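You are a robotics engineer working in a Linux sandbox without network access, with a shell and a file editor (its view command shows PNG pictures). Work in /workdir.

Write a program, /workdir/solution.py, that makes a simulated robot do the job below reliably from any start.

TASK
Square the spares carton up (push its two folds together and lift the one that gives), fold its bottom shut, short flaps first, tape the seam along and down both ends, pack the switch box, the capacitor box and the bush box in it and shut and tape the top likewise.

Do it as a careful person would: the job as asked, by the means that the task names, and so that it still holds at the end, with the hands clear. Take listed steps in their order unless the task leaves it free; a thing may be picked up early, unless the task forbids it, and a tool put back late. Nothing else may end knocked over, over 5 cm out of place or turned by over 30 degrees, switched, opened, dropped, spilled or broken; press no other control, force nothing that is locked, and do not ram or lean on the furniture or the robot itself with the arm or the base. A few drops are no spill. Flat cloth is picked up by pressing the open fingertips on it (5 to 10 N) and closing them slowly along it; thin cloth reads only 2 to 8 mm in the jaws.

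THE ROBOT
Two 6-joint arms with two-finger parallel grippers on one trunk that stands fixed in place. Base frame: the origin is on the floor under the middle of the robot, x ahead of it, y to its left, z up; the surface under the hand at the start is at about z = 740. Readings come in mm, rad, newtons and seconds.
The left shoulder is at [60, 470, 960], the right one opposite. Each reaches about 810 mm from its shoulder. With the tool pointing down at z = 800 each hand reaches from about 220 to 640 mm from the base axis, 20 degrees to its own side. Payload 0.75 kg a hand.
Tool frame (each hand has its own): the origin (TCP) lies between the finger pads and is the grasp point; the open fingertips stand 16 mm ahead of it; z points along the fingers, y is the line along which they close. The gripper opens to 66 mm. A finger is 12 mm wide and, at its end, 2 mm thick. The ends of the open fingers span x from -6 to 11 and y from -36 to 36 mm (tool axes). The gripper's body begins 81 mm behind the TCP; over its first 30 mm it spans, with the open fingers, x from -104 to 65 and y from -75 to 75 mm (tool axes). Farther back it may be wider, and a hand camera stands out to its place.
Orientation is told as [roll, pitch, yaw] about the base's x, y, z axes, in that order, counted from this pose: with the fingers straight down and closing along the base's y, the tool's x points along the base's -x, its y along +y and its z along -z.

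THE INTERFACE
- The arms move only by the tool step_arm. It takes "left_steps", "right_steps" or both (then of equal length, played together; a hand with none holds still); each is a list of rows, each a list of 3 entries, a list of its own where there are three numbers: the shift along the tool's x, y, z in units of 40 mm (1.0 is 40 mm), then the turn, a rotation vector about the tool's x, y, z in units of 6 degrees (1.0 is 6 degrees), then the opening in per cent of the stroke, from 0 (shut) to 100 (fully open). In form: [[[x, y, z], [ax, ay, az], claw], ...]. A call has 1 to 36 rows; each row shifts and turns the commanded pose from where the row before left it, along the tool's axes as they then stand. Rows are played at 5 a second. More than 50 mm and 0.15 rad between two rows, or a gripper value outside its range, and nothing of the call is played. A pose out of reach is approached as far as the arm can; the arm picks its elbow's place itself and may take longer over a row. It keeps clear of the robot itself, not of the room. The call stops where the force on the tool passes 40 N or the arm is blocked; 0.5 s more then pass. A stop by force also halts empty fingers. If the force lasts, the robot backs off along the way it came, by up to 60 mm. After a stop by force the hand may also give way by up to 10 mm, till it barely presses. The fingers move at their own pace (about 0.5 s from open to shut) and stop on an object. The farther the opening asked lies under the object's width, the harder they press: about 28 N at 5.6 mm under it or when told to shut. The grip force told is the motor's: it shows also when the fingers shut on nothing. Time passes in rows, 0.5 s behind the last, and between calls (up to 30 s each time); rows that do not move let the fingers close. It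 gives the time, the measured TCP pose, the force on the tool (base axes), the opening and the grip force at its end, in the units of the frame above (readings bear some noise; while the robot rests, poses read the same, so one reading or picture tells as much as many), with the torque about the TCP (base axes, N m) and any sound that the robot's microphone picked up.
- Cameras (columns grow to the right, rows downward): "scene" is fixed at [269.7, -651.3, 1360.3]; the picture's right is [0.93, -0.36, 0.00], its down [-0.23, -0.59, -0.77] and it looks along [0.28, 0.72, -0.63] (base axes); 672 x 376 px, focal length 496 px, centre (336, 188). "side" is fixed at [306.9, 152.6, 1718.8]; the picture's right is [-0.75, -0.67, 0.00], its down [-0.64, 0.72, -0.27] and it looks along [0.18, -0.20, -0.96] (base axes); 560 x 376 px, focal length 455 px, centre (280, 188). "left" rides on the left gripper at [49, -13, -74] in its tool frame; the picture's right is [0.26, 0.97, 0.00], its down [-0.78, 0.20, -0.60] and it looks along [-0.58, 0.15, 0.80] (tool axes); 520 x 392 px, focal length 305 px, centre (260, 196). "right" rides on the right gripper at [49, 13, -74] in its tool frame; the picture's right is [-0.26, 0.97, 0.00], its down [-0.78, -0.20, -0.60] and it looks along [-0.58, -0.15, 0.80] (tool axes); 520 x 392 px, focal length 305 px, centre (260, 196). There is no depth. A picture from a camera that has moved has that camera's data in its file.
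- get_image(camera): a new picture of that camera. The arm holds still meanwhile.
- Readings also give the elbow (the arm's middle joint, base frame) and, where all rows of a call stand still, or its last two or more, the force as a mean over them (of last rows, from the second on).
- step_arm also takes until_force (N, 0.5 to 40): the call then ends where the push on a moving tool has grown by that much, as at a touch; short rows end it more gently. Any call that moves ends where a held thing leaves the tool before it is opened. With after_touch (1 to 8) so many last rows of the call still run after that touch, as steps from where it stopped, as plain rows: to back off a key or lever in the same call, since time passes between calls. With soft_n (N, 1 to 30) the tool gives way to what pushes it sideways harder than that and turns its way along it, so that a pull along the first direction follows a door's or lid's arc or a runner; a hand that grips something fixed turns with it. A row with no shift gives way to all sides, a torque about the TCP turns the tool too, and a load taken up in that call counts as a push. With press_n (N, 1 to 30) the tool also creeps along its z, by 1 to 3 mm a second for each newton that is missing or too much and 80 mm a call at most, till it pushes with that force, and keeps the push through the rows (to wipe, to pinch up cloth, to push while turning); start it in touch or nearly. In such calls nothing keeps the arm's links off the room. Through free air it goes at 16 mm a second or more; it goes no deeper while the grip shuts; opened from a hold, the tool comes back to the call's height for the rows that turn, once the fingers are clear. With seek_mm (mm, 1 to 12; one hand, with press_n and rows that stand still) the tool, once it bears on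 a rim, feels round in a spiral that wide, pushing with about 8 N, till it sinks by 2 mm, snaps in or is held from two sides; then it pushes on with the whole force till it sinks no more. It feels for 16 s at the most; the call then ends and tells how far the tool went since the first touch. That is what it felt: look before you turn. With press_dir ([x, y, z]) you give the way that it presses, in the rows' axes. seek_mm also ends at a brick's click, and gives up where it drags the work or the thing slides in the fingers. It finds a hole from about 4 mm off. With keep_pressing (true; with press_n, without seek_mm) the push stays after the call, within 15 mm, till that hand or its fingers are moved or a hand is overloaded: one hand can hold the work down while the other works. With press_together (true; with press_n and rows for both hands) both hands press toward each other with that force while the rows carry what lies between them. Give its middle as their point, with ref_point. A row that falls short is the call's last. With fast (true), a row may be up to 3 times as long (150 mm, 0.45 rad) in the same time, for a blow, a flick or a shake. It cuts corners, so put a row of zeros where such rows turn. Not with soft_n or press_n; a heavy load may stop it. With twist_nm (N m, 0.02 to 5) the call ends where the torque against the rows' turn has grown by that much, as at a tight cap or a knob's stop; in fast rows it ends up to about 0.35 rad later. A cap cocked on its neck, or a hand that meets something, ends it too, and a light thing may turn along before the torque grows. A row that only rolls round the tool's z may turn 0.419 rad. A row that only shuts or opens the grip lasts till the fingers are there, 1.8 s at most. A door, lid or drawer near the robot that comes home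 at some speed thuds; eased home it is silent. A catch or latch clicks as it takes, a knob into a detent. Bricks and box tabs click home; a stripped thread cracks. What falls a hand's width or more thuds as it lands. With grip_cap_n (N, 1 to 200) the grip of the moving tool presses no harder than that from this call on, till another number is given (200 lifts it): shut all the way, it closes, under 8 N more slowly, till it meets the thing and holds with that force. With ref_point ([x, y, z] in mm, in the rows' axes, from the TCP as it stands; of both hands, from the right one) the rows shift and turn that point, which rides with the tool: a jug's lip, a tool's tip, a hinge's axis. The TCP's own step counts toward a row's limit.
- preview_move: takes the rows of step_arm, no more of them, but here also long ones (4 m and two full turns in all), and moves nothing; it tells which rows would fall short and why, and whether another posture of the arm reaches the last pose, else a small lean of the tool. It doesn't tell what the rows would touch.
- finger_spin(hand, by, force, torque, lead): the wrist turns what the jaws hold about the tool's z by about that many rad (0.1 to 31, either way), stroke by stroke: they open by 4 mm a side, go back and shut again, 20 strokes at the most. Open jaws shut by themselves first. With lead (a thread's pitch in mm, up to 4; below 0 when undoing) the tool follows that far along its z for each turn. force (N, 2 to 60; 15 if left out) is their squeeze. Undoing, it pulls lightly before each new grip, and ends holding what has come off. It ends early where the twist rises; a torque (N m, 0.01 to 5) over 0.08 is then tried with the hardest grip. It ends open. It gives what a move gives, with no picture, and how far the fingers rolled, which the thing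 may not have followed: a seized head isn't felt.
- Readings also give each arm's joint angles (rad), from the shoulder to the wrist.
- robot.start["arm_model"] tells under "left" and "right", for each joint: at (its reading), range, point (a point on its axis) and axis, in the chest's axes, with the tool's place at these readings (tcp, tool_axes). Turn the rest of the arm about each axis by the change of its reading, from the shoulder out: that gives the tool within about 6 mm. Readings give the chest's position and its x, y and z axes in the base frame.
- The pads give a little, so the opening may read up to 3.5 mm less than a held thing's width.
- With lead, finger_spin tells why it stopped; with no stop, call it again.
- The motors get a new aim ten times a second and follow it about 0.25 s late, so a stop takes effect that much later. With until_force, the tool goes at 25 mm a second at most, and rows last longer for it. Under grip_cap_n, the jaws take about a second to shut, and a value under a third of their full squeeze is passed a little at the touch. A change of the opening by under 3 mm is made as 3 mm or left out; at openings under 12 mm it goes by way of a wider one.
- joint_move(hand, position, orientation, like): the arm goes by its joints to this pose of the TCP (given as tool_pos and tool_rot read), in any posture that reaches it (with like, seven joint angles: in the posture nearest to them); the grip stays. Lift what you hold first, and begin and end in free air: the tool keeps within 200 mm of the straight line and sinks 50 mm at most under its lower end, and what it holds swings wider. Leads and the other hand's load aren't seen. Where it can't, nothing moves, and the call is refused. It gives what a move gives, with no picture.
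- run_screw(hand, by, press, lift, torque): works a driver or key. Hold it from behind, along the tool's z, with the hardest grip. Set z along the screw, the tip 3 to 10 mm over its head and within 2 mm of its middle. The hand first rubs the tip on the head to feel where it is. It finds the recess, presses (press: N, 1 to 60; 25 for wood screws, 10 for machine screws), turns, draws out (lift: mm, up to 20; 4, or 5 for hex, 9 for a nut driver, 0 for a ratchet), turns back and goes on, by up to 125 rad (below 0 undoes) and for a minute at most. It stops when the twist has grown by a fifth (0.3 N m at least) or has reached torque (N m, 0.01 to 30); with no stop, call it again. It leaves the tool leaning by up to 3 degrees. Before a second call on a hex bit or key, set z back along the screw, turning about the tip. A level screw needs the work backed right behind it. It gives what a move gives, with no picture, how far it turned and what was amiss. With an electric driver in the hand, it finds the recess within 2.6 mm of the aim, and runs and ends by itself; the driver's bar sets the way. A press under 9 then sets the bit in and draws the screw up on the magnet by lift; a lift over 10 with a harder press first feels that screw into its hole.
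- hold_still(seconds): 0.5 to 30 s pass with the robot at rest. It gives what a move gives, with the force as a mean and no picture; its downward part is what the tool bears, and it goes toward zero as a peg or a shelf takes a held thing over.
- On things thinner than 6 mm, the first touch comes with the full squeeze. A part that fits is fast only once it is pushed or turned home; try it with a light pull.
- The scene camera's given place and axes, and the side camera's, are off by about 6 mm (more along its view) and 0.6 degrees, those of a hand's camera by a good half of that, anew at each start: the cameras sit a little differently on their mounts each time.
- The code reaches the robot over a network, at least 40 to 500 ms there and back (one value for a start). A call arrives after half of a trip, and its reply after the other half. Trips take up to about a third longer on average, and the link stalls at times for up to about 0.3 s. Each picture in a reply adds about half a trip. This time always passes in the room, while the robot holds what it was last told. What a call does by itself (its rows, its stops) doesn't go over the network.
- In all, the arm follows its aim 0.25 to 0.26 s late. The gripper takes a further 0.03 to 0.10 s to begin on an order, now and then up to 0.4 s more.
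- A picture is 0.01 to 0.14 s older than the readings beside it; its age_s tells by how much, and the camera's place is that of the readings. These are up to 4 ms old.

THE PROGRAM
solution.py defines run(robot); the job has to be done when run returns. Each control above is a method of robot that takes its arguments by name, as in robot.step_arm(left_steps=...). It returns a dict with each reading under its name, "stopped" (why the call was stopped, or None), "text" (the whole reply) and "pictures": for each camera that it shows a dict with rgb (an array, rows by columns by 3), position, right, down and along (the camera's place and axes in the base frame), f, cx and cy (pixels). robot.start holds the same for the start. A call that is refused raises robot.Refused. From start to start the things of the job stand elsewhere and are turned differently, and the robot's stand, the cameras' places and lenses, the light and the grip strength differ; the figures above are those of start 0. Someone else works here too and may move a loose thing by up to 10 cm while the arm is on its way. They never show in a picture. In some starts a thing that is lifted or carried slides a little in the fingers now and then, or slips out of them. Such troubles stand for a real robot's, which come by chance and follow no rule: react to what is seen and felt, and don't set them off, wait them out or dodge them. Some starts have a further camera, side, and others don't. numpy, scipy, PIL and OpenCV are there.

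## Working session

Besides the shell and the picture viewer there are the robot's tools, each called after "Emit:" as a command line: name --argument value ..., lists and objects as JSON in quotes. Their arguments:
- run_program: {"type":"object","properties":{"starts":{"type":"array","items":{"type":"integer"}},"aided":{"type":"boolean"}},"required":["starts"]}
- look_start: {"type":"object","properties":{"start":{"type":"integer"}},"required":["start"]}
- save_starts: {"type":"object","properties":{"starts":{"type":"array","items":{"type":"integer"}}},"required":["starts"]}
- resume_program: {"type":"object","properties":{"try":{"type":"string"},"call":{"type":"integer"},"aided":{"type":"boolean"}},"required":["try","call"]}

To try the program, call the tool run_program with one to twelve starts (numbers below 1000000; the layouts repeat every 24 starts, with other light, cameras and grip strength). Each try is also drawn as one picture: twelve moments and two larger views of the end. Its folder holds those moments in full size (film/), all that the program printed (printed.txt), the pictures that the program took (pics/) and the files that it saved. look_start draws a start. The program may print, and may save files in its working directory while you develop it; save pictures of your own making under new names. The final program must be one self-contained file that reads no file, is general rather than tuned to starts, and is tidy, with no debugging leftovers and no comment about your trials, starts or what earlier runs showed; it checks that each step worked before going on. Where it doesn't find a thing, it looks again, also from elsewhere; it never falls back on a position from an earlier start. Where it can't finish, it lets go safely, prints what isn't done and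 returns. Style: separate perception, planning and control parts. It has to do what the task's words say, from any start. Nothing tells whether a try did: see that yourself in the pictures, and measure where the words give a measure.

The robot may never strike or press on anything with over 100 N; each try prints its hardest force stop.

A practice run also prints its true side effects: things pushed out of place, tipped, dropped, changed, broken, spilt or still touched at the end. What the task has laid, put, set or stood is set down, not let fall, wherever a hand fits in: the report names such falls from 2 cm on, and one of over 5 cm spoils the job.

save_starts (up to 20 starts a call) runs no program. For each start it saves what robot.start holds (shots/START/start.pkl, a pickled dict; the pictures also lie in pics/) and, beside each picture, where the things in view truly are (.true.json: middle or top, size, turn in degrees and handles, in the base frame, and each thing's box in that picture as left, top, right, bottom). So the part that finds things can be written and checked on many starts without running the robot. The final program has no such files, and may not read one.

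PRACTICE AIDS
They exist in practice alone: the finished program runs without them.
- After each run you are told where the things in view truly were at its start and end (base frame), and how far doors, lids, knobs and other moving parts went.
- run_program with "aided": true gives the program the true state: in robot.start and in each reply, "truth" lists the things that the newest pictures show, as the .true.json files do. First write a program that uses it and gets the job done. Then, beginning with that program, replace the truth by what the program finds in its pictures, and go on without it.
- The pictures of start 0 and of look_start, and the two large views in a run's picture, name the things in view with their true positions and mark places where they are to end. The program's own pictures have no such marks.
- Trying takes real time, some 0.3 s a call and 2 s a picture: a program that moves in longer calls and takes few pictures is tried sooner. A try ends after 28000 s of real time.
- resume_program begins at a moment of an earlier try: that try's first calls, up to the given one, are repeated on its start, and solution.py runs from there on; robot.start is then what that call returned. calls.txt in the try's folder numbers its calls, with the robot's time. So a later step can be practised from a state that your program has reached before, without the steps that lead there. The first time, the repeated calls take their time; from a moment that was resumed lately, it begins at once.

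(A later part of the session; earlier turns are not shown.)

View /tmp/m.png

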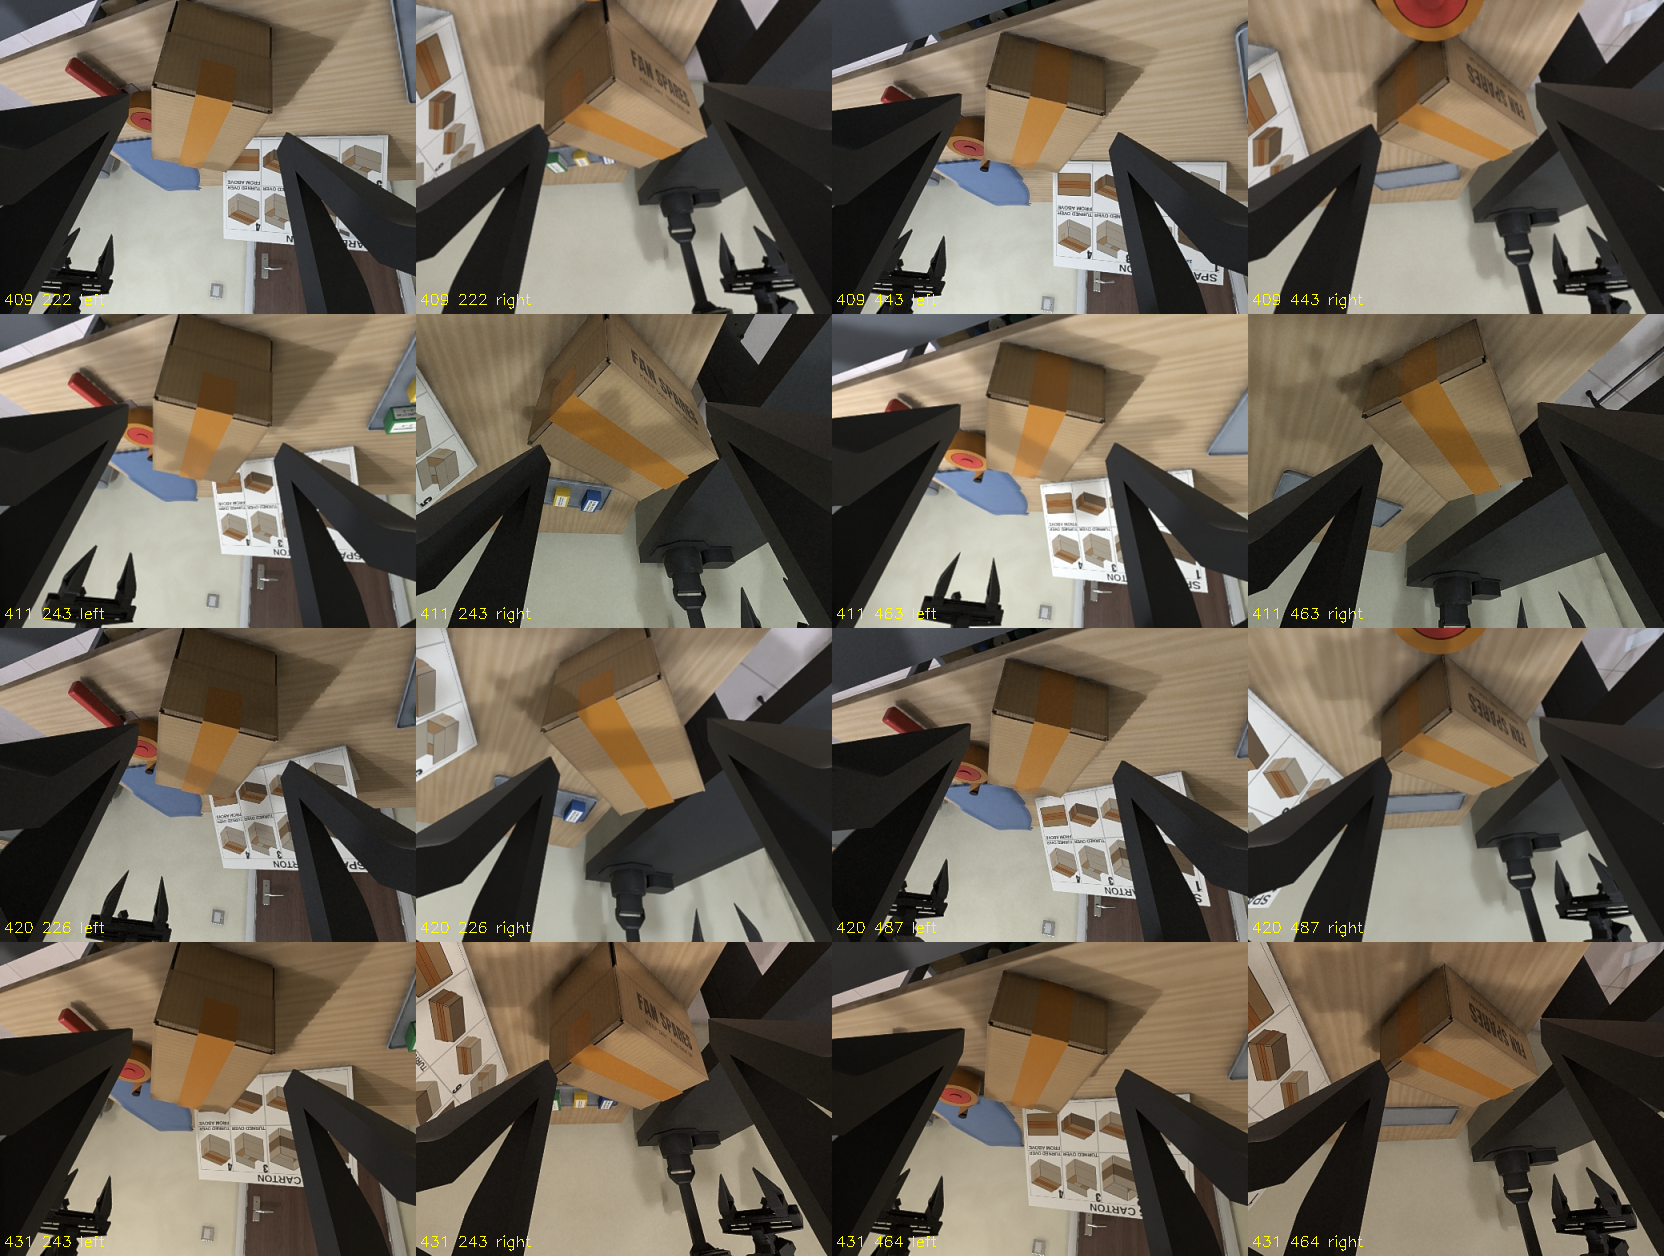

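```bash
cd /workdir
grep -nEi "truth|open\(|imwrite|pickle|debug|TODO|trial|earlier run|start [0-9]|np\.save|np\.load|import os|import sys" solution.py | head -20; python3 -m pyflakes solution.py 2>&1 | head; sed -n 1,60p solution.py; grep -n "^# ==\|^# --\|^class \|^def run" solution.py; awk 'length>130' solution.py | wc -l
```

```text
python3.13: No module named pyflakes
"""Squares a flat carton, shuts and tapes its bottom, packs three boxes into it, and shuts and tapes its top.

Perception calibrates the arms and cameras on the table top and lays models of the things over the pictures.
Planning turns what is seen into goals for the hands. Control plays those goals on the soft arms.
The job itself is a loop: look, choose the step that the carton's state calls for, do it, and look again.
"""

from collections import Counter, namedtuple
from contextlib import suppress
from functools import cached_property, partial
from itertools import product
from operator import itemgetter

import cv2
import numpy as np
from scipy import ndimage
from scipy.spatial.transform import Rotation

# ---------------------------------------------------------------------------
# Geometry. Millimetres, degrees (joints in radians) and newtons; base frame.
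# ---------------------------------------------------------------------------

X, Y, Z = np.eye(3)
SIDES = (("left", 1), ("right", -1))


class Trouble(Exception):
    """A step cannot be carried through."""


class Mishap(Trouble):
    """An attempt was cut short; another one may work."""


class Slip(Mishap):
    """The robot felt a held thing go."""


class OutOfReach(Mishap):
    """The robot could not take a pose on the way."""


def vec(*values):
    return np.array(values, float)


def unit(v):
    return v / np.linalg.norm(v)


def sin(degrees):
    return np.sin(np.radians(degrees))


def cos(degrees):
    return np.cos(np.radians(degrees))


def tan(degrees):
    return np.tan(np.radians(degrees))
19:# ---------------------------------------------------------------------------
21:# ---------------------------------------------------------------------------
27:class Trouble(Exception):
31:class Mishap(Trouble):
35:class Slip(Mishap):
39:class OutOfReach(Mishap):
94:# ---------------------------------------------------------------------------
96:# ---------------------------------------------------------------------------
135:class Arm:
248:class Hand:
355:class Control:
472:# ---------------------------------------------------------------------------
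474:# ---------------------------------------------------------------------------
480:class View:
618:class Calibration:
677:# ---------------------------------------------------------------------------
680:# ---------------------------------------------------------------------------
790:# ---------------------------------------------------------------------------
792:# ---------------------------------------------------------------------------
802:class FlatCarton:
838:class Carton:
974:# ---------------------------------------------------------------------------
976:# ---------------------------------------------------------------------------
984:class Box:
1035:class Gun:
1154:# ---------------------------------------------------------------------------
1156:# ---------------------------------------------------------------------------
1158:class Eyes:
1237:class Scene:
1369:# ---------------------------------------------------------------------------
1371:# ---------------------------------------------------------------------------
1604:# ---------------------------------------------------------------------------
1606:# ---------------------------------------------------------------------------
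1608:class Worker:
2023:# ---------------------------------------------------------------------------
2025:# ---------------------------------------------------------------------------
2100:def run(robot):
0
```

Emit:
run_program --starts '[513,515,517,518,519,522,523,524]'

```text
start 513: the program ran to its end; ended at 942 s after 469 calls; force stops 0; side effects: none; picture: runs/092_start513/film.png
truly, at the start (base frame, mm): spares carton middle [405.0, 38.0, 742.0], turned -68.0 degrees; switch box middle [543.0, 273.0, 762.0], turned -97.0 degrees; spares carton inside top [366.0, 22.0, 818.0], turned -68.0 degrees; capacitor box middle [376.0, 304.0, 761.0], turned -104.0 degrees; bush box middle [459.0, 289.0, 759.0], turned -100.0 degrees; spares carton back bottom flap middle [382.0, -133.0, 751.0], turned to 0.0 degrees (shut 90.0, open 0.0); spares carton front bottom flap middle [325.0, 5.0, 742.0], turned to 0.0 degrees (shut 90.0, open 0.0); spares carton left bottom flap middle [316.0, 39.0, 748.0], turned to 0.0 degrees (shut 90.0, open 0.0); spares tray middle [459.0, 289.0, 746.0], turned -100.0 degrees; spares carton back wall middle [462.0, -101.0, 751.0], turned to 178.0 degrees (shut 90.0, open 0.0); spares carton left wall middle [392.0, 71.0, 748.0], turned to 2.0 degrees (shut 90.0, open 0.0); spares carton back top flap middle [542.0, -68.0, 751.0], turned to 0.0 degrees (shut 90.0, open 0.0); spares carton front top flap middle [485.0, 71.0, 742.0], turned to 0.0 degrees (shut 90.0, open 0.0); spares carton left top flap middle [468.0, 102.0, 748.0], turned to 0.0 degrees (shut 90.0, open 0.0); red tape gun middle [458.0, -353.0, 769.0], turned -5.0 degrees
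truly, at the end (base frame, mm): spares carton middle [428.0, -39.0, 790.0], turned -34.0 degrees; red tape gun middle [446.0, -349.0, 769.0], turned -5.0 degrees; spares carton left top flap middle [324.0, -62.0, 834.0], turned to 90.0 degrees (shut 90.0, open 0.0); spares carton left wall middle [292.0, -41.0, 790.0], turned to 89.9 degrees (shut 90.0, open 0.0); spares carton right top flap middle [446.0, -144.0, 834.0], turned to 90.0 degrees (shut 90.0, open 0.0); spares carton right wall middle [478.0, -165.0, 790.0], turned to 89.9 degrees (shut 90.0, open 0.0); spares carton back top flap middle [364.0, -135.0, 838.0], turned to 90.1 degrees (shut 90.0, open 0.0); spares carton back wall middle [342.0, -167.0, 790.0], turned to 90.1 degrees (shut 90.0, open 0.0); spares carton front top flap middle [406.0, -71.0, 838.0], turned to 90.3 degrees (shut 90.0, open 0.0)
truly, parts that move: spares carton back bottom flap turns from 90 (shut) to 0 (open) degrees: 0 at the start, 0 to 90.3 on the way, 90 at the end; spares carton front bottom flap turns from 90 (shut) to 0 (open) degrees: 0 at the start, 0 to 90.3 on the way, 90 at the end; spares carton left bottom flap turns from 90 (shut) to 0 (open) degrees: 0 at the start, 0 to 135.1 on the way, 89.7 at the end; spares carton back wall turns from 90 (shut) to 0 (open) degrees: 178 at the start, 45 to 178 on the way, 90.1 at the end; spares carton left wall turns from 90 (shut) to 0 (open) degrees: 2 at the start, 2 to 135 on the way, 89.9 at the end; spares carton back top flap turns from 90 (shut) to 0 (open) degrees: 0 at the start, -100.1 to 90.3 on the way, 90.1 at the end; spares carton front top flap turns from 90 (shut) to 0 (open) degrees: 0 at the start, -93.3 to 90.3 on the way, 90.3 at the end; spares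 carton left top flap turns from 90 (shut) to 0 (open) degrees: 0 at the start, -97.2 to 133.4 on the way, 90 at the end
draw the flat carton near
open the carton
square the carton
stand the carton up
fold the short flaps
fold the long flaps
turn the carton for taping
tape the seam
turn the carton to face the robot
lay the carton over
stand the carton up
spread the long flaps
spread the short flaps
pack the switch box
pack the capacitor box
  cut short: a finger has landed on a box
pack the capacitor box
  cut short: the capacitor box was moved
pack the capacitor box
  cut short: the capacitor box was moved
pack the capacitor box
  cut short: a finger has landed on a box
pack the capacitor box
pack the bush box
  cut short: the bush box was moved
pack the bush box
fold the short flaps
fold the long flaps
turn the carton for taping
tape the seam
done

start 515: the program ran to its end; ended at 934 s after 418 calls; force stops 0; side effects: none; picture: runs/092_start515/film.png
truly, at the start (base frame, mm): spares carton middle [437.0, -16.0, 742.0], turned -78.0 degrees; switch box middle [514.0, 233.0, 762.0], turned -84.0 degrees; spares carton inside top [395.0, -25.0, 818.0], turned -78.0 degrees; capacitor box middle [344.0, 226.0, 761.0], turned -91.0 degrees; bush box middle [429.0, 229.0, 759.0], turned -88.0 degrees; spares carton front bottom flap middle [352.0, -34.0, 742.0], turned to 0.0 degrees (shut 90.0, open 0.0); spares carton left bottom flap middle [349.0, 2.0, 748.0], turned to 0.0 degrees (shut 90.0, open 0.0); spares tray middle [429.0, 229.0, 746.0], turned -88.0 degrees; spares carton back bottom flap middle [383.0, -180.0, 751.0], turned to 0.0 degrees (shut 90.0, open 0.0); spares carton left wall middle [429.0, 18.0, 748.0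], turned to 2.0 degrees (shut 90.0, open 0.0); spares carton back wall middle [467.0, -163.0, 751.0], turned to 178.0 degrees (shut 90.0, open 0.0); spares carton left top flap middle [510.0, 35.0, 748.0], turned to 0.0 degrees (shut 90.0, open 0.0); spares carton front top flap middle [521.0, 2.0, 742.0], turned to 0.0 degrees (shut 90.0, open 0.0); spares carton back top flap middle [552.0, -145.0, 751.0], turned to 0.0 degrees (shut 90.0, open 0.0); red tape gun middle [459.0, -328.0, 769.0], turned -12.0 degrees
truly, at the end (base frame, mm): spares carton middle [433.0, -46.0, 790.0], turned -35.0 degrees; red tape gun middle [447.0, -324.0, 769.0], turned -11.0 degrees; spares carton left top flap middle [328.0, -66.0, 834.0], turned to 90.0 degrees (shut 90.0, open 0.0); spares carton left wall middle [297.0, -44.0, 790.0], turned to 89.9 degrees (shut 90.0, open 0.0); spares carton right top flap middle [449.0, -151.0, 834.0], turned to 90.0 degrees (shut 90.0, open 0.0); spares carton right wall middle [480.0, -173.0, 790.0], turned to 89.9 degrees (shut 90.0, open 0.0); spares carton back top flap middle [366.0, -140.0, 838.0], turned to 90.0 degrees (shut 90.0, open 0.0); spares carton back wall middle [344.0, -171.0, 790.0], turned to 90.1 degrees (shut 90.0, open 0.0); spares carton front top flap middle [411.0, -77.0, 838.0], turned to 90.3 degrees (shut 90.0, open 0.0); spares tray middle [429.0, 229.0, 746.0], turned -88.0 degrees
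truly, parts that move: spares carton front bottom flap turns from 90 (shut) to 0 (open) degrees: 0 at the start, 0 to 90.3 on the way, 90 at the end; spares carton left bottom flap turns from 90 (shut) to 0 (open) degrees: 0 at the start, -1.2 to 134.7 on the way, 89.7 at the end; spares carton back bottom flap turns from 90 (shut) to 0 (open) degrees: 0 at the start, 0 to 90.3 on the way, 90 at the end; spares carton left wall turns from 90 (shut) to 0 (open) degrees: 2 at the start, 2 to 135 on the way, 89.9 at the end; spares carton back wall turns from 90 (shut) to 0 (open) degrees: 178 at the start, 45 to 178 on the way, 90.1 at the end; spares carton left top flap turns from 90 (shut) to 0 (open) degrees: 0 at the start, -95.6 to 133.4 on the way, 90 at the end; spares carton front top flap turns from 90 (shut) to 0 (open) degrees: 0 at the start, -93.2 to 90.3 on the way, 90.3 at the end; spares carton back top flap turns from 90 (shut) to 0 (open) degrees: 0 at the start, -98.5 to 90.3 on the way, 90 at the end
draw the flat carton near
open the carton
square the carton
stand the carton up
fold the short flaps
fold the long flaps
turn the carton for taping
tape the seam
turn the carton to face the robot
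lay the carton over
stand the carton up
spread the long flaps
spread the short flaps
pack the switch box
pack the capacitor box
pack the bush box
fold the short flaps
fold the long flaps
turn the carton for taping
tape the seam
done

start 517: the program ran to its end; ended at 1016 s after 418 calls; force stops 0; side effects: none; picture: runs/092_start517/film.png
truly, at the start (base frame, mm): spares carton middle [477.0, 3.0, 742.0], turned -87.0 degrees; switch box middle [538.0, 262.0, 762.0], turned -97.0 degrees; spares carton inside top [435.0, 0.0, 818.0], turned -87.0 degrees; capacitor box middle [370.0, 291.0, 761.0], turned -103.0 degrees; bush box middle [454.0, 276.0, 759.0], turned -100.0 degrees; spares carton front bottom flap middle [391.0, -2.0, 742.0], turned to 0.0 degrees (shut 90.0, open 0.0); spares carton back bottom flap middle [399.0, -152.0, 751.0], turned to 0.0 degrees (shut 90.0, open 0.0); spares carton left bottom flap middle [393.0, 33.0, 748.0], turned to 0.0 degrees (shut 90.0, open 0.0); spares tray middle [454.0, 276.0, 746.0], turned -100.0 degrees; spares carton back wall middle [485.0, -147.0, 751.0], turned to 178.0 degrees (shut 90.0, open 0.0); spares carton left wall middle [475.0, 38.0, 748.0], turned to 2.0 degrees (shut 90.0, open 0.0); spares carton front top flap middle [563.0, 7.0, 742.0], turned to 0.0 degrees (shut 90.0, open 0.0); spares carton left top flap middle [558.0, 42.0, 748.0], turned to 0.0 degrees (shut 90.0, open 0.0); spares carton back top flap middle [571.0, -142.0, 751.0], turned to 0.0 degrees (shut 90.0, open 0.0); red tape gun middle [440.0, -369.0, 769.0], turned 2.0 degrees
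truly, at the end (base frame, mm): spares carton middle [435.0, -45.0, 790.0], turned -36.0 degrees; red tape gun middle [431.0, -368.0, 769.0], turned 0.0 degrees; spares carton left top flap middle [330.0, -65.0, 834.0], turned to 90.0 degrees (shut 90.0, open 0.0); spares carton left wall middle [299.0, -43.0, 790.0], turned to 90.0 degrees (shut 90.0, open 0.0); spares carton right top flap middle [450.0, -150.0, 834.0], turned to 90.0 degrees (shut 90.0, open 0.0); spares carton right wall middle [481.0, -173.0, 790.0], turned to 90.0 degrees (shut 90.0, open 0.0); spares carton back top flap middle [368.0, -139.0, 838.0], turned to 90.0 degrees (shut 90.0, open 0.0); spares carton back wall middle [345.0, -170.0, 790.0], turned to 90.0 degrees (shut 90.0, open 0.0); spares carton front top flap middle [413.0, -76.0, 838.0], turned to 90.3 degrees (shut 90.0, open 0.0)
truly, parts that move: spares carton front bottom flap turns from 90 (shut) to 0 (open) degrees: 0 at the start, 0 to 90.3 on the way, 90 at the end; spares carton back bottom flap turns from 90 (shut) to 0 (open) degrees: 0 at the start, 0 to 90.3 on the way, 90 at the end; spares carton left bottom flap turns from 90 (shut) to 0 (open) degrees: 0 at the start, -0.7 to 134.7 on the way, 89.7 at the end; spares carton back wall turns from 90 (shut) to 0 (open) degrees: 178 at the start, 45 to 178 on the way, 90 at the end; spares carton left wall turns from 90 (shut) to 0 (open) degrees: 2 at the start, 2 to 135 on the way, 90 at the end; spares carton front top flap turns from 90 (shut) to 0 (open) degrees: 0 at the start, -93.2 to 90.3 on the way, 90.3 at the end; spares carton left top flap turns from 90 (shut) to 0 (open) degrees: 0 at the start, -96.9 to 133.4 on the way, 90 at the end; spares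 carton back top flap turns from 90 (shut) to 0 (open) degrees: 0 at the start, -101.9 to 90.3 on the way, 90 at the end
draw the flat carton near
open the carton
square the carton
stand the carton up
fold the short flaps
fold the long flaps
turn the carton for taping
tape the seam
turn the carton to face the robot
lay the carton over
stand the carton up
spread the long flaps
spread the short flaps
pack the switch box
pack the capacitor box
pack the bush box
fold the short flaps
fold the long flaps
turn the carton for taping
tape the seam
done

start 518: the program ran to its end; ended at 903 s after 419 calls; force stops 0; side effects: none; picture: runs/092_start518/film.png
truly, at the start (base frame, mm): spares carton middle [423.0, 14.0, 742.0], turned -104.0 degrees; switch box middle [542.0, 263.0, 762.0], turned -109.0 degrees; spares carton inside top [382.0, 24.0, 818.0], turned -104.0 degrees; capacitor box middle [385.0, 328.0, 761.0], turned -116.0 degrees; bush box middle [463.0, 295.0, 759.0], turned -113.0 degrees; spares carton back bottom flap middle [303.0, -111.0, 751.0], turned to 0.0 degrees (shut 90.0, open 0.0); spares carton back wall middle [387.0, -132.0, 751.0], turned to 178.0 degrees (shut 90.0, open 0.0); spares carton front bottom flap middle [339.0, 35.0, 742.0], turned to 0.0 degrees (shut 90.0, open 0.0); spares carton left bottom flap middle [352.0, 68.0, 748.0], turned to 0.0 degrees (shut 90.0, open 0.0); spares carton left wall middle [432.0, 48.0, 748.0], turned to 2.0 degrees (shut 90.0, open 0.0); spares carton back top flap middle [470.0, -153.0, 751.0], turned to 0.0 degrees (shut 90.0, open 0.0); spares carton front top flap middle [507.0, -7.0, 742.0], turned to 0.0 degrees (shut 90.0, open 0.0); spares carton left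 top flap middle [512.0, 28.0, 748.0], turned to 0.0 degrees (shut 90.0, open 0.0); spares tray middle [463.0, 295.0, 746.0], turned -113.0 degrees; red tape gun middle [448.0, -356.0, 769.0], turned -1.0 degrees
truly, at the end (base frame, mm): spares carton middle [424.0, -43.0, 790.0], turned -34.0 degrees; red tape gun middle [436.0, -348.0, 769.0], turned -1.0 degrees; spares carton left top flap middle [320.0, -65.0, 834.0], turned to 90.0 degrees (shut 90.0, open 0.0); spares carton left wall middle [288.0, -43.0, 790.0], turned to 90.0 degrees (shut 90.0, open 0.0); spares carton right top flap middle [442.0, -148.0, 834.0], turned to 90.0 degrees (shut 90.0, open 0.0); spares carton right wall middle [473.0, -169.0, 790.0], turned to 90.0 degrees (shut 90.0, open 0.0); spares carton back top flap middle [359.0, -138.0, 838.0], turned to 90.0 degrees (shut 90.0, open 0.0); spares carton back wall middle [337.0, -170.0, 790.0], turned to 90.0 degrees (shut 90.0, open 0.0); spares carton front top flap middle [403.0, -74.0, 838.0], turned to 90.3 degrees (shut 90.0, open 0.0)
truly, parts that move: spares carton back bottom flap turns from 90 (shut) to 0 (open) degrees: 0 at the start, 0 to 90.3 on the way, 90 at the end; spares carton back wall turns from 90 (shut) to 0 (open) degrees: 178 at the start, 45 to 178 on the way, 90 at the end; spares carton front bottom flap turns from 90 (shut) to 0 (open) degrees: 0 at the start, 0 to 90.3 on the way, 90 at the end; spares carton left bottom flap turns from 90 (shut) to 0 (open) degrees: 0 at the start, -0.7 to 134 on the way, 89.7 at the end; spares carton left wall turns from 90 (shut) to 0 (open) degrees: 2 at the start, 2 to 135 on the way, 90 at the end; spares carton back top flap turns from 90 (shut) to 0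 (open) degrees: 0 at the start, -97.1 to 90.3 on the way, 90 at the end; spares carton front top flap turns from 90 (shut) to 0 (open) degrees: 0 at the start, -98.1 to 90.3 on the way, 90.3 at the end; spares carton left top flap turns from 90 (shut) to 0 (open) degrees: 0 at the start, -99.4 to 133.2 on the way, 90 at the end
draw the flat carton near
open the carton
square the carton
stand the carton up
fold the short flaps
fold the long flaps
turn the carton for taping
tape the seam
turn the carton to face the robot
lay the carton over
stand the carton up
spread the long flaps
spread the short flaps
pack the switch box
pack the capacitor box
pack the bush box
fold the short flaps
fold the long flaps
turn the carton for taping
tape the seam
done

start 519: the program ran to its end; ended at 888 s after 420 calls; force stops 0; side effects: none; picture: runs/092_start519/film.png
truly, at the start (base frame, mm): spares carton middle [413.0, 21.0, 742.0], turned -98.0 degrees; switch box middle [585.0, 260.0, 762.0], turned -97.0 degrees; spares carton inside top [371.0, 26.0, 818.0], turned -98.0 degrees; capacitor box middle [418.0, 289.0, 761.0], turned -103.0 degrees; bush box middle [501.0, 274.0, 759.0], turned -100.0 degrees; spares carton back bottom flap middle [306.0, -116.0, 751.0], turned to 0.0 degrees (shut 90.0, open 0.0); spares carton front bottom flap middle [327.0, 33.0, 742.0], turned to 0.0 degrees (shut 90.0, open 0.0); spares carton right bottom flap middle [305.0, -151.0, 744.0], turned to -0.0 degrees (shut 90.0, open 0.0); spares carton left bottom flap middle [336.0, 67.0, 748.0], turned to 0.0 degrees (shut 90.0, open 0.0); spares carton back wall middle [391.0, -128.0, 751.0], turned to 178.0 degrees (shut 90.0, open 0.0); spares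 carton right wall middle [386.0, -163.0, 744.0], turned to 2.0 degrees (shut 90.0, open 0.0); spares carton left wall middle [418.0, 55.0, 748.0], turned to 2.0 degrees (shut 90.0, open 0.0); spares tray middle [501.0, 274.0, 746.0], turned -100.0 degrees; spares carton back top flap middle [477.0, -140.0, 751.0], turned to 0.0 degrees (shut 90.0, open 0.0); spares carton front top flap middle [498.0, 8.0, 742.0], turned to 0.0 degrees (shut 90.0, open 0.0); spares carton right top flap middle [468.0, -174.0, 744.0], turned to -0.0 degrees (shut 90.0, open 0.0)
truly, at the end (base frame, mm): spares carton middle [433.0, -43.0, 790.0], turned -34.0 degrees; red tape gun middle [428.0, -354.0, 769.0], turned -7.0 degrees; spares carton left top flap middle [329.0, -66.0, 834.0], turned to 90.0 degrees (shut 90.0, open 0.0); spares carton left wall middle [297.0, -44.0, 790.0], turned to 89.9 degrees (shut 90.0, open 0.0); spares carton right top flap middle [451.0, -148.0, 834.0], turned to 90.0 degrees (shut 90.0, open 0.0); spares carton right wall middle [483.0, -170.0, 790.0], turned to 89.9 degrees (shut 90.0, open 0.0); spares carton back top flap middle [368.0, -139.0, 838.0], turned to 90.1 degrees (shut 90.0, open 0.0); spares carton back wall middle [347.0, -171.0, 790.0], turned to 90.1 degrees (shut 90.0, open 0.0); spares carton front top flap middle [412.0, -75.0, 838.0], turned to 90.3 degrees (shut 90.0, open 0.0); leaflet middle [724.0, -62.0, 873.0], turned -90.0 degrees
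truly, parts that move: spares carton back bottom flap turns from 90 (shut) to 0 (open) degrees: 0 at the start, 0 to 90.3 on the way, 90 at the end; spares carton front bottom flap turns from 90 (shut) to 0 (open) degrees: 0 at the start, 0 to 90.3 on the way, 90 at the end; spares carton right bottom flap turns from 90 (shut) to 0 (open) degrees: -0 at the start, -0.5 to 133.7 on the way, 89.7 at the end; spares carton left bottom flap turns from 90 (shut) to 0 (open) degrees: 0 at the start, -0.3 to 134.6 on the way, 89.7 at the end; spares carton back wall turns from 90 (shut) to 0 (open) degrees: 178 at the start, 45 to 178 on the way, 90.1 at the end; spares carton right wall turns from 90 (shut) to 0 (open) degrees: 2 at the start, 2 to 135 on the way, 89.9 at the end; spares carton left wall turns from 90 (shut) to 0 (open) degrees: 2 at the start, 2 to 135 on the way, 89.9 at the end; spares carton back top flap turns from 90 (shut) to 0 (open) degrees: 0 at the start, -95.9 to 90.3 on the way, 90.1 at the end
draw the flat carton near
open the carton
square the carton
stand the carton up
fold the short flaps
fold the long flaps
turn the carton for taping
tape the seam
turn the carton to face the robot
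lay the carton over
stand the carton up
spread the long flaps
spread the short flaps
pack the switch box
pack the capacitor box
pack the bush box
fold the short flaps
fold the long flaps
turn the carton for taping
tape the seam
done

start 522: the program ran to its end; ended at 909 s after 417 calls; force stops 0; side effects: none; picture: runs/092_start522/film.png
truly, at the start (base frame, mm): spares carton middle [438.0, 21.0, 742.0], turned -112.0 degrees; switch box middle [529.0, 293.0, 762.0], turned -101.0 degrees; spares carton inside top [399.0, 36.0, 818.0], turned -112.0 degrees; capacitor box middle [364.0, 336.0, 761.0], turned -108.0 degrees; bush box middle [447.0, 315.0, 759.0], turned -105.0 degrees; spares carton back bottom flap middle [302.0, -87.0, 751.0], turned to 0.0 degrees (shut 90.0, open 0.0); spares tray middle [447.0, 315.0, 746.0], turned -105.0 degrees; spares carton front bottom flap middle [357.0, 52.0, 742.0], turned to 0.0 degrees (shut 90.0, open 0.0); spares carton back wall middle [383.0, -119.0, 751.0], turned to 178.0 degrees (shut 90.0, open 0.0); spares carton left bottom flap middle [374.0, 84.0, 748.0], turned to 0.0 degrees (shut 90.0, open 0.0); spares carton left wall middle [451.0, 53.0, 748.0], turned to 2.0 degrees (shut 90.0, open 0.0); spares carton back top flap middle [463.0, -150.0, 751.0], turned to 0.0 degrees (shut 90.0, open 0.0); spares carton front top flap middle [518.0, -11.0, 742.0], turned to 0.0 degrees (shut 90.0, open 0.0); spares carton left top flap middle [527.0, 23.0, 748.0], turned to 0.0 degrees (shut 90.0, open 0.0)
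truly, at the end (base frame, mm): spares carton middle [441.0, -50.0, 790.0], turned -35.0 degrees; red tape gun middle [430.0, -398.0, 769.0], turned 1.0 degrees; spares carton left top flap middle [337.0, -71.0, 834.0], turned to 90.0 degrees (shut 90.0, open 0.0); spares carton left wall middle [305.0, -49.0, 790.0], turned to 89.9 degrees (shut 90.0, open 0.0); spares carton right top flap middle [458.0, -155.0, 834.0], turned to 90.0 degrees (shut 90.0, open 0.0); spares carton right wall middle [489.0, -177.0, 790.0], turned to 89.9 degrees (shut 90.0, open 0.0); spares carton back top flap middle [375.0, -145.0, 838.0], turned to 90.1 degrees (shut 90.0, open 0.0); spares carton back wall middle [353.0, -176.0, 790.0], turned to 90.1 degrees (shut 90.0, open 0.0); spares carton front top flap middle [419.0, -81.0, 838.0], turned to 90.3 degrees (shut 90.0, open 0.0); leaflet middle [706.0, -72.0, 873.0], turned -98.0 degrees
truly, parts that move: spares carton back bottom flap turns from 90 (shut) to 0 (open) degrees: 0 at the start, -1.5 to 90.3 on the way, 90 at the end; spares carton front bottom flap turns from 90 (shut) to 0 (open) degrees: 0 at the start, -1.5 to 90.3 on the way, 90 at the end; spares carton back wall turns from 90 (shut) to 0 (open) degrees: 178 at the start, 45 to 178 on the way, 90.1 at the end; spares carton left bottom flap turns from 90 (shut) to 0 (open) degrees: 0 at the start, 0 to 135 on the way, 89.7 at the end; spares carton left wall turns from 90 (shut) to 0 (open) degrees: 2 at the start, 2 to 135 on the way, 89.9 at the end; spares carton back top flap turns from 90 (shut) to 0 (open) degrees: 0 at the start, -98.4 to 90.3 on the way, 90.1 at the end; spares carton front top flap turns from 90 (shut) to 0 (open) degrees: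 0 at the start, -91.4 to 90.3 on the way, 90.3 at the end; spares carton left top flap turns from 90 (shut) to 0 (open) degrees: 0 at the start, -96.1 to 133.4 on the way, 90 at the end
draw the flat carton near
open the carton
square the carton
stand the carton up
fold the short flaps
fold the long flaps
turn the carton for taping
tape the seam
turn the carton to face the robot
lay the carton over
stand the carton up
spread the long flaps
spread the short flaps
pack the switch box
pack the capacitor box
pack the bush box
fold the short flaps
fold the long flaps
turn the carton for taping
tape the seam
done

start 523: the program ran to its end; ended at 949 s after 462 calls; force stops 0; side effects: none; picture: runs/092_start523/film.png
truly, at the start (base frame, mm): spares carton middle [432.0, 49.0, 742.0], turned -113.0 degrees; switch box middle [539.0, 296.0, 762.0], turned -83.0 degrees; spares carton inside top [393.0, 66.0, 818.0], turned -113.0 degrees; capacitor box middle [369.0, 286.0, 761.0], turned -90.0 degrees; bush box middle [454.0, 291.0, 759.0], turned -87.0 degrees; spares carton back bottom flap middle [293.0, -55.0, 751.0], turned to 0.0 degrees (shut 90.0, open 0.0); spares carton right bottom flap middle [283.0, -88.0, 744.0], turned to -0.0 degrees (shut 90.0, open 0.0); spares carton back wall middle [373.0, -89.0, 751.0], turned to 178.0 degrees (shut 90.0, open 0.0); spares tray middle [454.0, 291.0, 746.0], turned -87.0 degrees; spares carton right wall middle [359.0, -121.0, 744.0], turned to 2.0 degrees (shut 90.0, open 0.0); spares carton front bottom flap middle [352.0, 83.0, 742.0], turned to 0.0 degrees (shut 90.0, open 0.0); spares carton left bottom flap middle [370.0, 114.0, 748.0], turned to 0.0 degrees (shut 90.0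, open 0.0); spares carton back top flap middle [452.0, -122.0, 751.0], turned to 0.0 degrees (shut 90.0, open 0.0); spares carton left wall middle [445.0, 82.0, 748.0], turned to 2.0 degrees (shut 90.0, open 0.0); spares carton right top flap middle [435.0, -153.0, 744.0], turned to -0.0 degrees (shut 90.0, open 0.0); spares carton front top flap middle [511.0, 15.0, 742.0], turned to 0.0 degrees (shut 90.0, open 0.0)
truly, at the end (base frame, mm): spares carton middle [443.0, -44.0, 790.0], turned -34.0 degrees; red tape gun middle [438.0, -371.0, 769.0], turned -12.0 degrees; spares carton left top flap middle [339.0, -66.0, 834.0], turned to 90.0 degrees (shut 90.0, open 0.0); spares carton left wall middle [307.0, -45.0, 790.0], turned to 89.9 degrees (shut 90.0, open 0.0); spares carton right top flap middle [460.0, -149.0, 834.0], turned to 90.0 degrees (shut 90.0, open 0.0); spares carton right wall middle [492.0, -171.0, 790.0], turned to 89.9 degrees (shut 90.0, open 0.0); spares carton back top flap middle [378.0, -140.0, 838.0], turned to 90.1 degrees (shut 90.0, open 0.0); spares carton back wall middle [356.0, -171.0, 790.0], turned to 90.1 degrees (shut 90.0, open 0.0); spares carton front top flap middle [421.0, -76.0, 838.0], turned to 90.3 degrees (shut 90.0, open 0.0); leaflet middle [725.0, -27.0, 873.0], turned -79.0 degrees
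truly, parts that move: spares carton back bottom flap turns from 90 (shut) to 0 (open) degrees: 0 at the start, -0.5 to 90.3 on the way, 90 at the end; spares carton right bottom flap turns from 90 (shut) to 0 (open) degrees: -0 at the start, -1.1 to 133.4 on the way, 89.7 at the end; spares carton back wall turns from 90 (shut) to 0 (open) degrees: 178 at the start, 45 to 178 on the way, 90.1 at the end; spares carton right wall turns from 90 (shut) to 0 (open) degrees: 2 at the start, 2 to 135 on the way, 89.9 at the end; spares carton front bottom flap turns from 90 (shut) to 0 (open) degrees: 0 at the start, -0.5 to 90.3 on the way, 90 at the end; spares carton left bottom flap turns from 90 (shut) to 0 (open) degrees: 0 at the start, -0.1 to 134.8 on the way, 89.7 at the end; spares carton back top flap turns from 90 (shut) to 0 (open) degrees: 0 at the start, -92.1 to 90.3 on the way, 90.1 at the end; spares carton left wall turns from 90 (shut) to 0 (open) degrees: 2 at the start, 2 to 135 on the way, 89.9 at the end
draw the flat carton near
open the carton
square the carton
stand the carton up
fold the short flaps
fold the long flaps
turn the carton for taping
tape the seam
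  cut short: stopped in row 5 (right hand): the held thing left the tool; the commanded pose is now the measured one
tape the seam
  cut short: the tape gun was moved
bring the tape gun into reach
tape the seam
turn the carton to face the robot
lay the carton over
stand the carton up
spread the long flaps
spread the short flaps
pack the switch box
pack the capacitor box
pack the bush box
fold the short flaps
fold the long flaps
turn the carton for taping
tape the seam
done

start 524: the program ran to its end; ended at 932 s after 420 calls; force stops 0; side effects: none; picture: runs/092_start524/film.png
truly, at the start (base frame, mm): spares carton middle [422.0, 35.0, 742.0], turned -67.0 degrees; switch box middle [520.0, 290.0, 762.0], turned -84.0 degrees; spares carton inside top [384.0, 19.0, 818.0], turned -67.0 degrees; capacitor box middle [350.0, 283.0, 761.0], turned -91.0 degrees; bush box middle [435.0, 286.0, 759.0], turned -87.0 degrees; spares tray middle [435.0, 286.0, 746.0], turned -87.0 degrees; spares carton left bottom flap middle [333.0, 35.0, 748.0], turned to 0.0 degrees (shut 90.0, open 0.0); spares carton front bottom flap middle [343.0, 2.0, 742.0], turned to 0.0 degrees (shut 90.0, open 0.0); spares carton left wall middle [408.0, 68.0, 748.0], turned to 2.0 degrees (shut 90.0, open 0.0); spares carton back bottom flap middle [402.0, -136.0, 751.0], turned to 0.0 degrees (shut 90.0, open 0.0); spares carton left top flap middle [484.0, 100.0, 748.0], turned to 0.0 degrees (shut 90.0, open 0.0); spares carton back wall middle [481.0, -102.0, 751.0], turned to 178.0 degrees (shut 90.0, open 0.0); spares carton front top flap middle [502.0, 69.0, 742.0], turned to 0.0 degrees (shut 90.0, open 0.0); spares carton back top flap middle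 [560.0, -69.0, 751.0], turned to 0.0 degrees (shut 90.0, open 0.0); red tape gun middle [460.0, -306.0, 769.0], turned 14.0 degrees
truly, at the end (base frame, mm): spares carton middle [429.0, -50.0, 790.0], turned -34.0 degrees; red tape gun middle [453.0, -304.0, 769.0], turned 12.0 degrees; spares carton left top flap middle [325.0, -72.0, 834.0], turned to 90.0 degrees (shut 90.0, open 0.0); spares carton left wall middle [293.0, -51.0, 790.0], turned to 89.9 degrees (shut 90.0, open 0.0); spares carton right top flap middle [446.0, -155.0, 834.0], turned to 90.0 degrees (shut 90.0, open 0.0); spares carton right wall middle [478.0, -177.0, 790.0], turned to 89.9 degrees (shut 90.0, open 0.0); spares carton back top flap middle [364.0, -146.0, 838.0], turned to 90.1 degrees (shut 90.0, open 0.0); spares carton back wall middle [342.0, -177.0, 790.0], turned to 90.1 degrees (shut 90.0, open 0.0); spares carton front top flap middle [408.0, -82.0, 838.0], turned to 90.3 degrees (shut 90.0, open 0.0)
truly, parts that move: spares carton left bottom flap turns from 90 (shut) to 0 (open) degrees: 0 at the start, 0 to 134.4 on the way, 89.7 at the end; spares carton front bottom flap turns from 90 (shut) to 0 (open) degrees: 0 at the start, 0 to 90.3 on the way, 90 at the end; spares carton left wall turns from 90 (shut) to 0 (open) degrees: 2 at the start, 2 to 135 on the way, 89.9 at the end; spares carton back bottom flap turns from 90 (shut) to 0 (open) degrees: 0 at the start, 0 to 90.3 on the way, 90 at the end; spares carton left top flap turns from 90 (shut) to 0 (open) degrees: 0 at the start, -99.8 to 133.3 on the way, 90 at the end; spares carton back wall turns from 90 (shut) to 0 (open) degrees: 178 at the start, 45 to 178 on the way, 90.1 at the end; spares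 carton front top flap turns from 90 (shut) to 0 (open) degrees: 0 at the start, -96.7 to 90.3 on the way, 90.3 at the end; spares carton back top flap turns from 90 (shut) to 0 (open) degrees: 0 at the start, -95.3 to 90.3 on the way, 90.1 at the end
draw the flat carton near
open the carton
square the carton
stand the carton up
fold the short flaps
fold the long flaps
turn the carton for taping
tape the seam
turn the carton to face the robot
lay the carton over
stand the carton up
spread the long flaps
spread the short flaps
pack the switch box
pack the capacitor box
pack the bush box
fold the short flaps
fold the long flaps
turn the carton for taping
tape the seam
done
```

```bash
cd /workdir && python3 tools/tapes.py 092 513 515 517 518 519 522 523 524; python3 /tmp/pk.py 092; cat /tmp/pk.py; grep -n "landed on a box" -B45 -A40 solution.py
```

```text
import sys,glob,cv2,numpy as np
ims=[]
for D in sorted(glob.glob(f'/workdir/runs/{sys.argv[1]}_start*')):
    L=[]
    for f in sorted(glob.glob(D+'/pics/*_left.png')):
        n=int(f.split('/')[-1][:3])
        if n>250 and not glob.glob(f'{D}/pics/{n+1:03d}_right.png') and not glob.glob(f'{D}/pics/{n-1:03d}_s*.png'): L.append(f)
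    im=cv2.resize(cv2.imread(L[-1]),None,fx=0.7,fy=0.7,interpolation=cv2.INTER_AREA); cv2.putText(im,D[-3:]+f' {len(L)}',(3,264),0,0.6,(0,255,255),1); ims.append(im)
while len(ims)%4: ims.append(ims[0]*0)
cv2.imwrite('/tmp/p.png',np.vstack([np.hstack(ims[i:i+4]) for i in range(0,len(ims),4)]))
1949-        else:
1950-            raise Mishap("the tape does not take")
1951-        roll((-125, 2, 0, force, 1), (-125, 12, 0, 3, 1), (-122, 22, 0), (-99, 22, 0))
1952-        roll((-97, 13.5, 0, 1, -7))
1953-        roll((-70, 13.5, 0, 1, -7), (-30, 13.5, 3, 1, -7), (0, 13.5, 5, 1, -7), step=9)
1954-        left(on_long_flaps, (70, 5), (110, 60), (170, 80), step=15)
1955-        self.swing({"left": [beside_seam(carton, 100, 55), beside_seam(carton, 0, 1)]})
1956-        roll((40, 13.5, 22, 1, -6), (80, 13.5, 42, 1, -6), step=10)
1957-        left(beside_seam, (50, 45), (0, 20), (0, 2, 12))
1958-        roll((116, 13.5, 54, 1, -6))
1959-        roll((122, 14, 55), (142, 10, 55), (142, -15, 55))
1960-        left(beside_seam, (0, 2, 13, 5))
1961-        for force in (7, 9, 11):
1962-            self.control.heard = ""
1963-            roll((129, -13, 55), (125, -13, 55, -force))
1964-            roll((125, -63, 55, -force, -1))
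1965-            roll((125, -50, 53, -force))
1966-            if "rip" in self.control.heard:
1967-                break
1968-        roll((128, -48, 33, -4.5))
1969-        roll((130, -40, 24, -4.5))
1970-        roll((155, -44, 28), (165, 50, 25), (120, 130, 15), step=15)
1971-        left(beside_seam, (0, 30), (100, 70))
1972-        roll((0, 110, 0), step=25)
1973-
1974-    # Packing
1975-
1976-    def pack(self, kind):
1977-        def placing(*how):
1978-            return {"left": in_carton(self.scene.carton, kind, *how)}
1979-
1980-        def picking(*how):
1981-            return {"left": above_box(self.scene.boxes[kind], *how)}
1982-
1983-        if kind in self.lifted:
1984-            self.swing(placing(170, FULL_GAP))
1985-            if self.scene.sees_packed(kind):
1986-                return
1987-        self.swing(path(picking(130, FULL_GAP), picking(0, FULL_GAP), picking(170, FULL_GAP), placing(175), placing(0))
1988-                   | {"right": RIGHT_ASIDE})
1989-        self.move(picking(68, FULL_GAP, 25))
1990-        self.scene.confirm_box(kind)
1991-        gap = jaw_gap(self.scene.boxes[kind], self.scene.boxes.values())
1992-        self.move(path(picking(55, gap), picking(0, gap)), 11)
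1993-        if self.control.left.p[2] > picking(0, gap)["left"].p[2] + 7:
1994:            raise Mishap("a finger has landed on a box")
1995-        self.move(picking(0, kind.size[1] - 8), rest=3)
1996-        if abs(self.control.left.opening - kind.size[1] + 1.5) > 4:
1997-            raise Mishap(f"the {kind.name} is not square in the jaws")
1998-        self.carry(kind)
1999-        self.lifted.add(kind)
2000-        self.move(path(picking(170, None), placing(175), placing(30)))
2001-        self.move(placing(0), 8)
2002-        self.carry(None)
2003-        self.move(placing(0, kind.size[1] + 7), rest=2)
2004-        self.move(placing(170))
2005-        if not self.scene.sees_packed(kind):
2006-            raise Mishap(f"the {kind.name} is not in the carton")
2007-
2008-    def carry(self, kind):
2009-        self.carried, self.control.left.load = kind, Load([(0, 0, 15, 42)], 0.8) if kind else Load()
2010-
2011-    def return_box(self):
2012-        def over(height, gap=None):
2013-            return {"left": above_box(box, height, gap)}
2014-
2015-        box = self.scene.boxes[self.carried]
2016-        self.move(path(over(170), over(25)))
2017-        self.move(over(0), 8)
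2018-        self.carry(None)
2019-        self.move(over(0, FULL_GAP), rest=2)
2020-        self.move(over(130))
2021-
2022-
2023-# ---------------------------------------------------------------------------
2024-# The job: look, choose the step that the carton's state calls for, do it, look again.
2025-# ---------------------------------------------------------------------------
2026-
2027-TRIES = 8
2028-
2029-
2030-def next_step(scene, worker):
2031-    """The name of what is to be done next and the work that does it, or None when all is done."""
2032-    carton = scene.carton
2033-    if scene.flat:
2034-        place = flat_place(scene)
```

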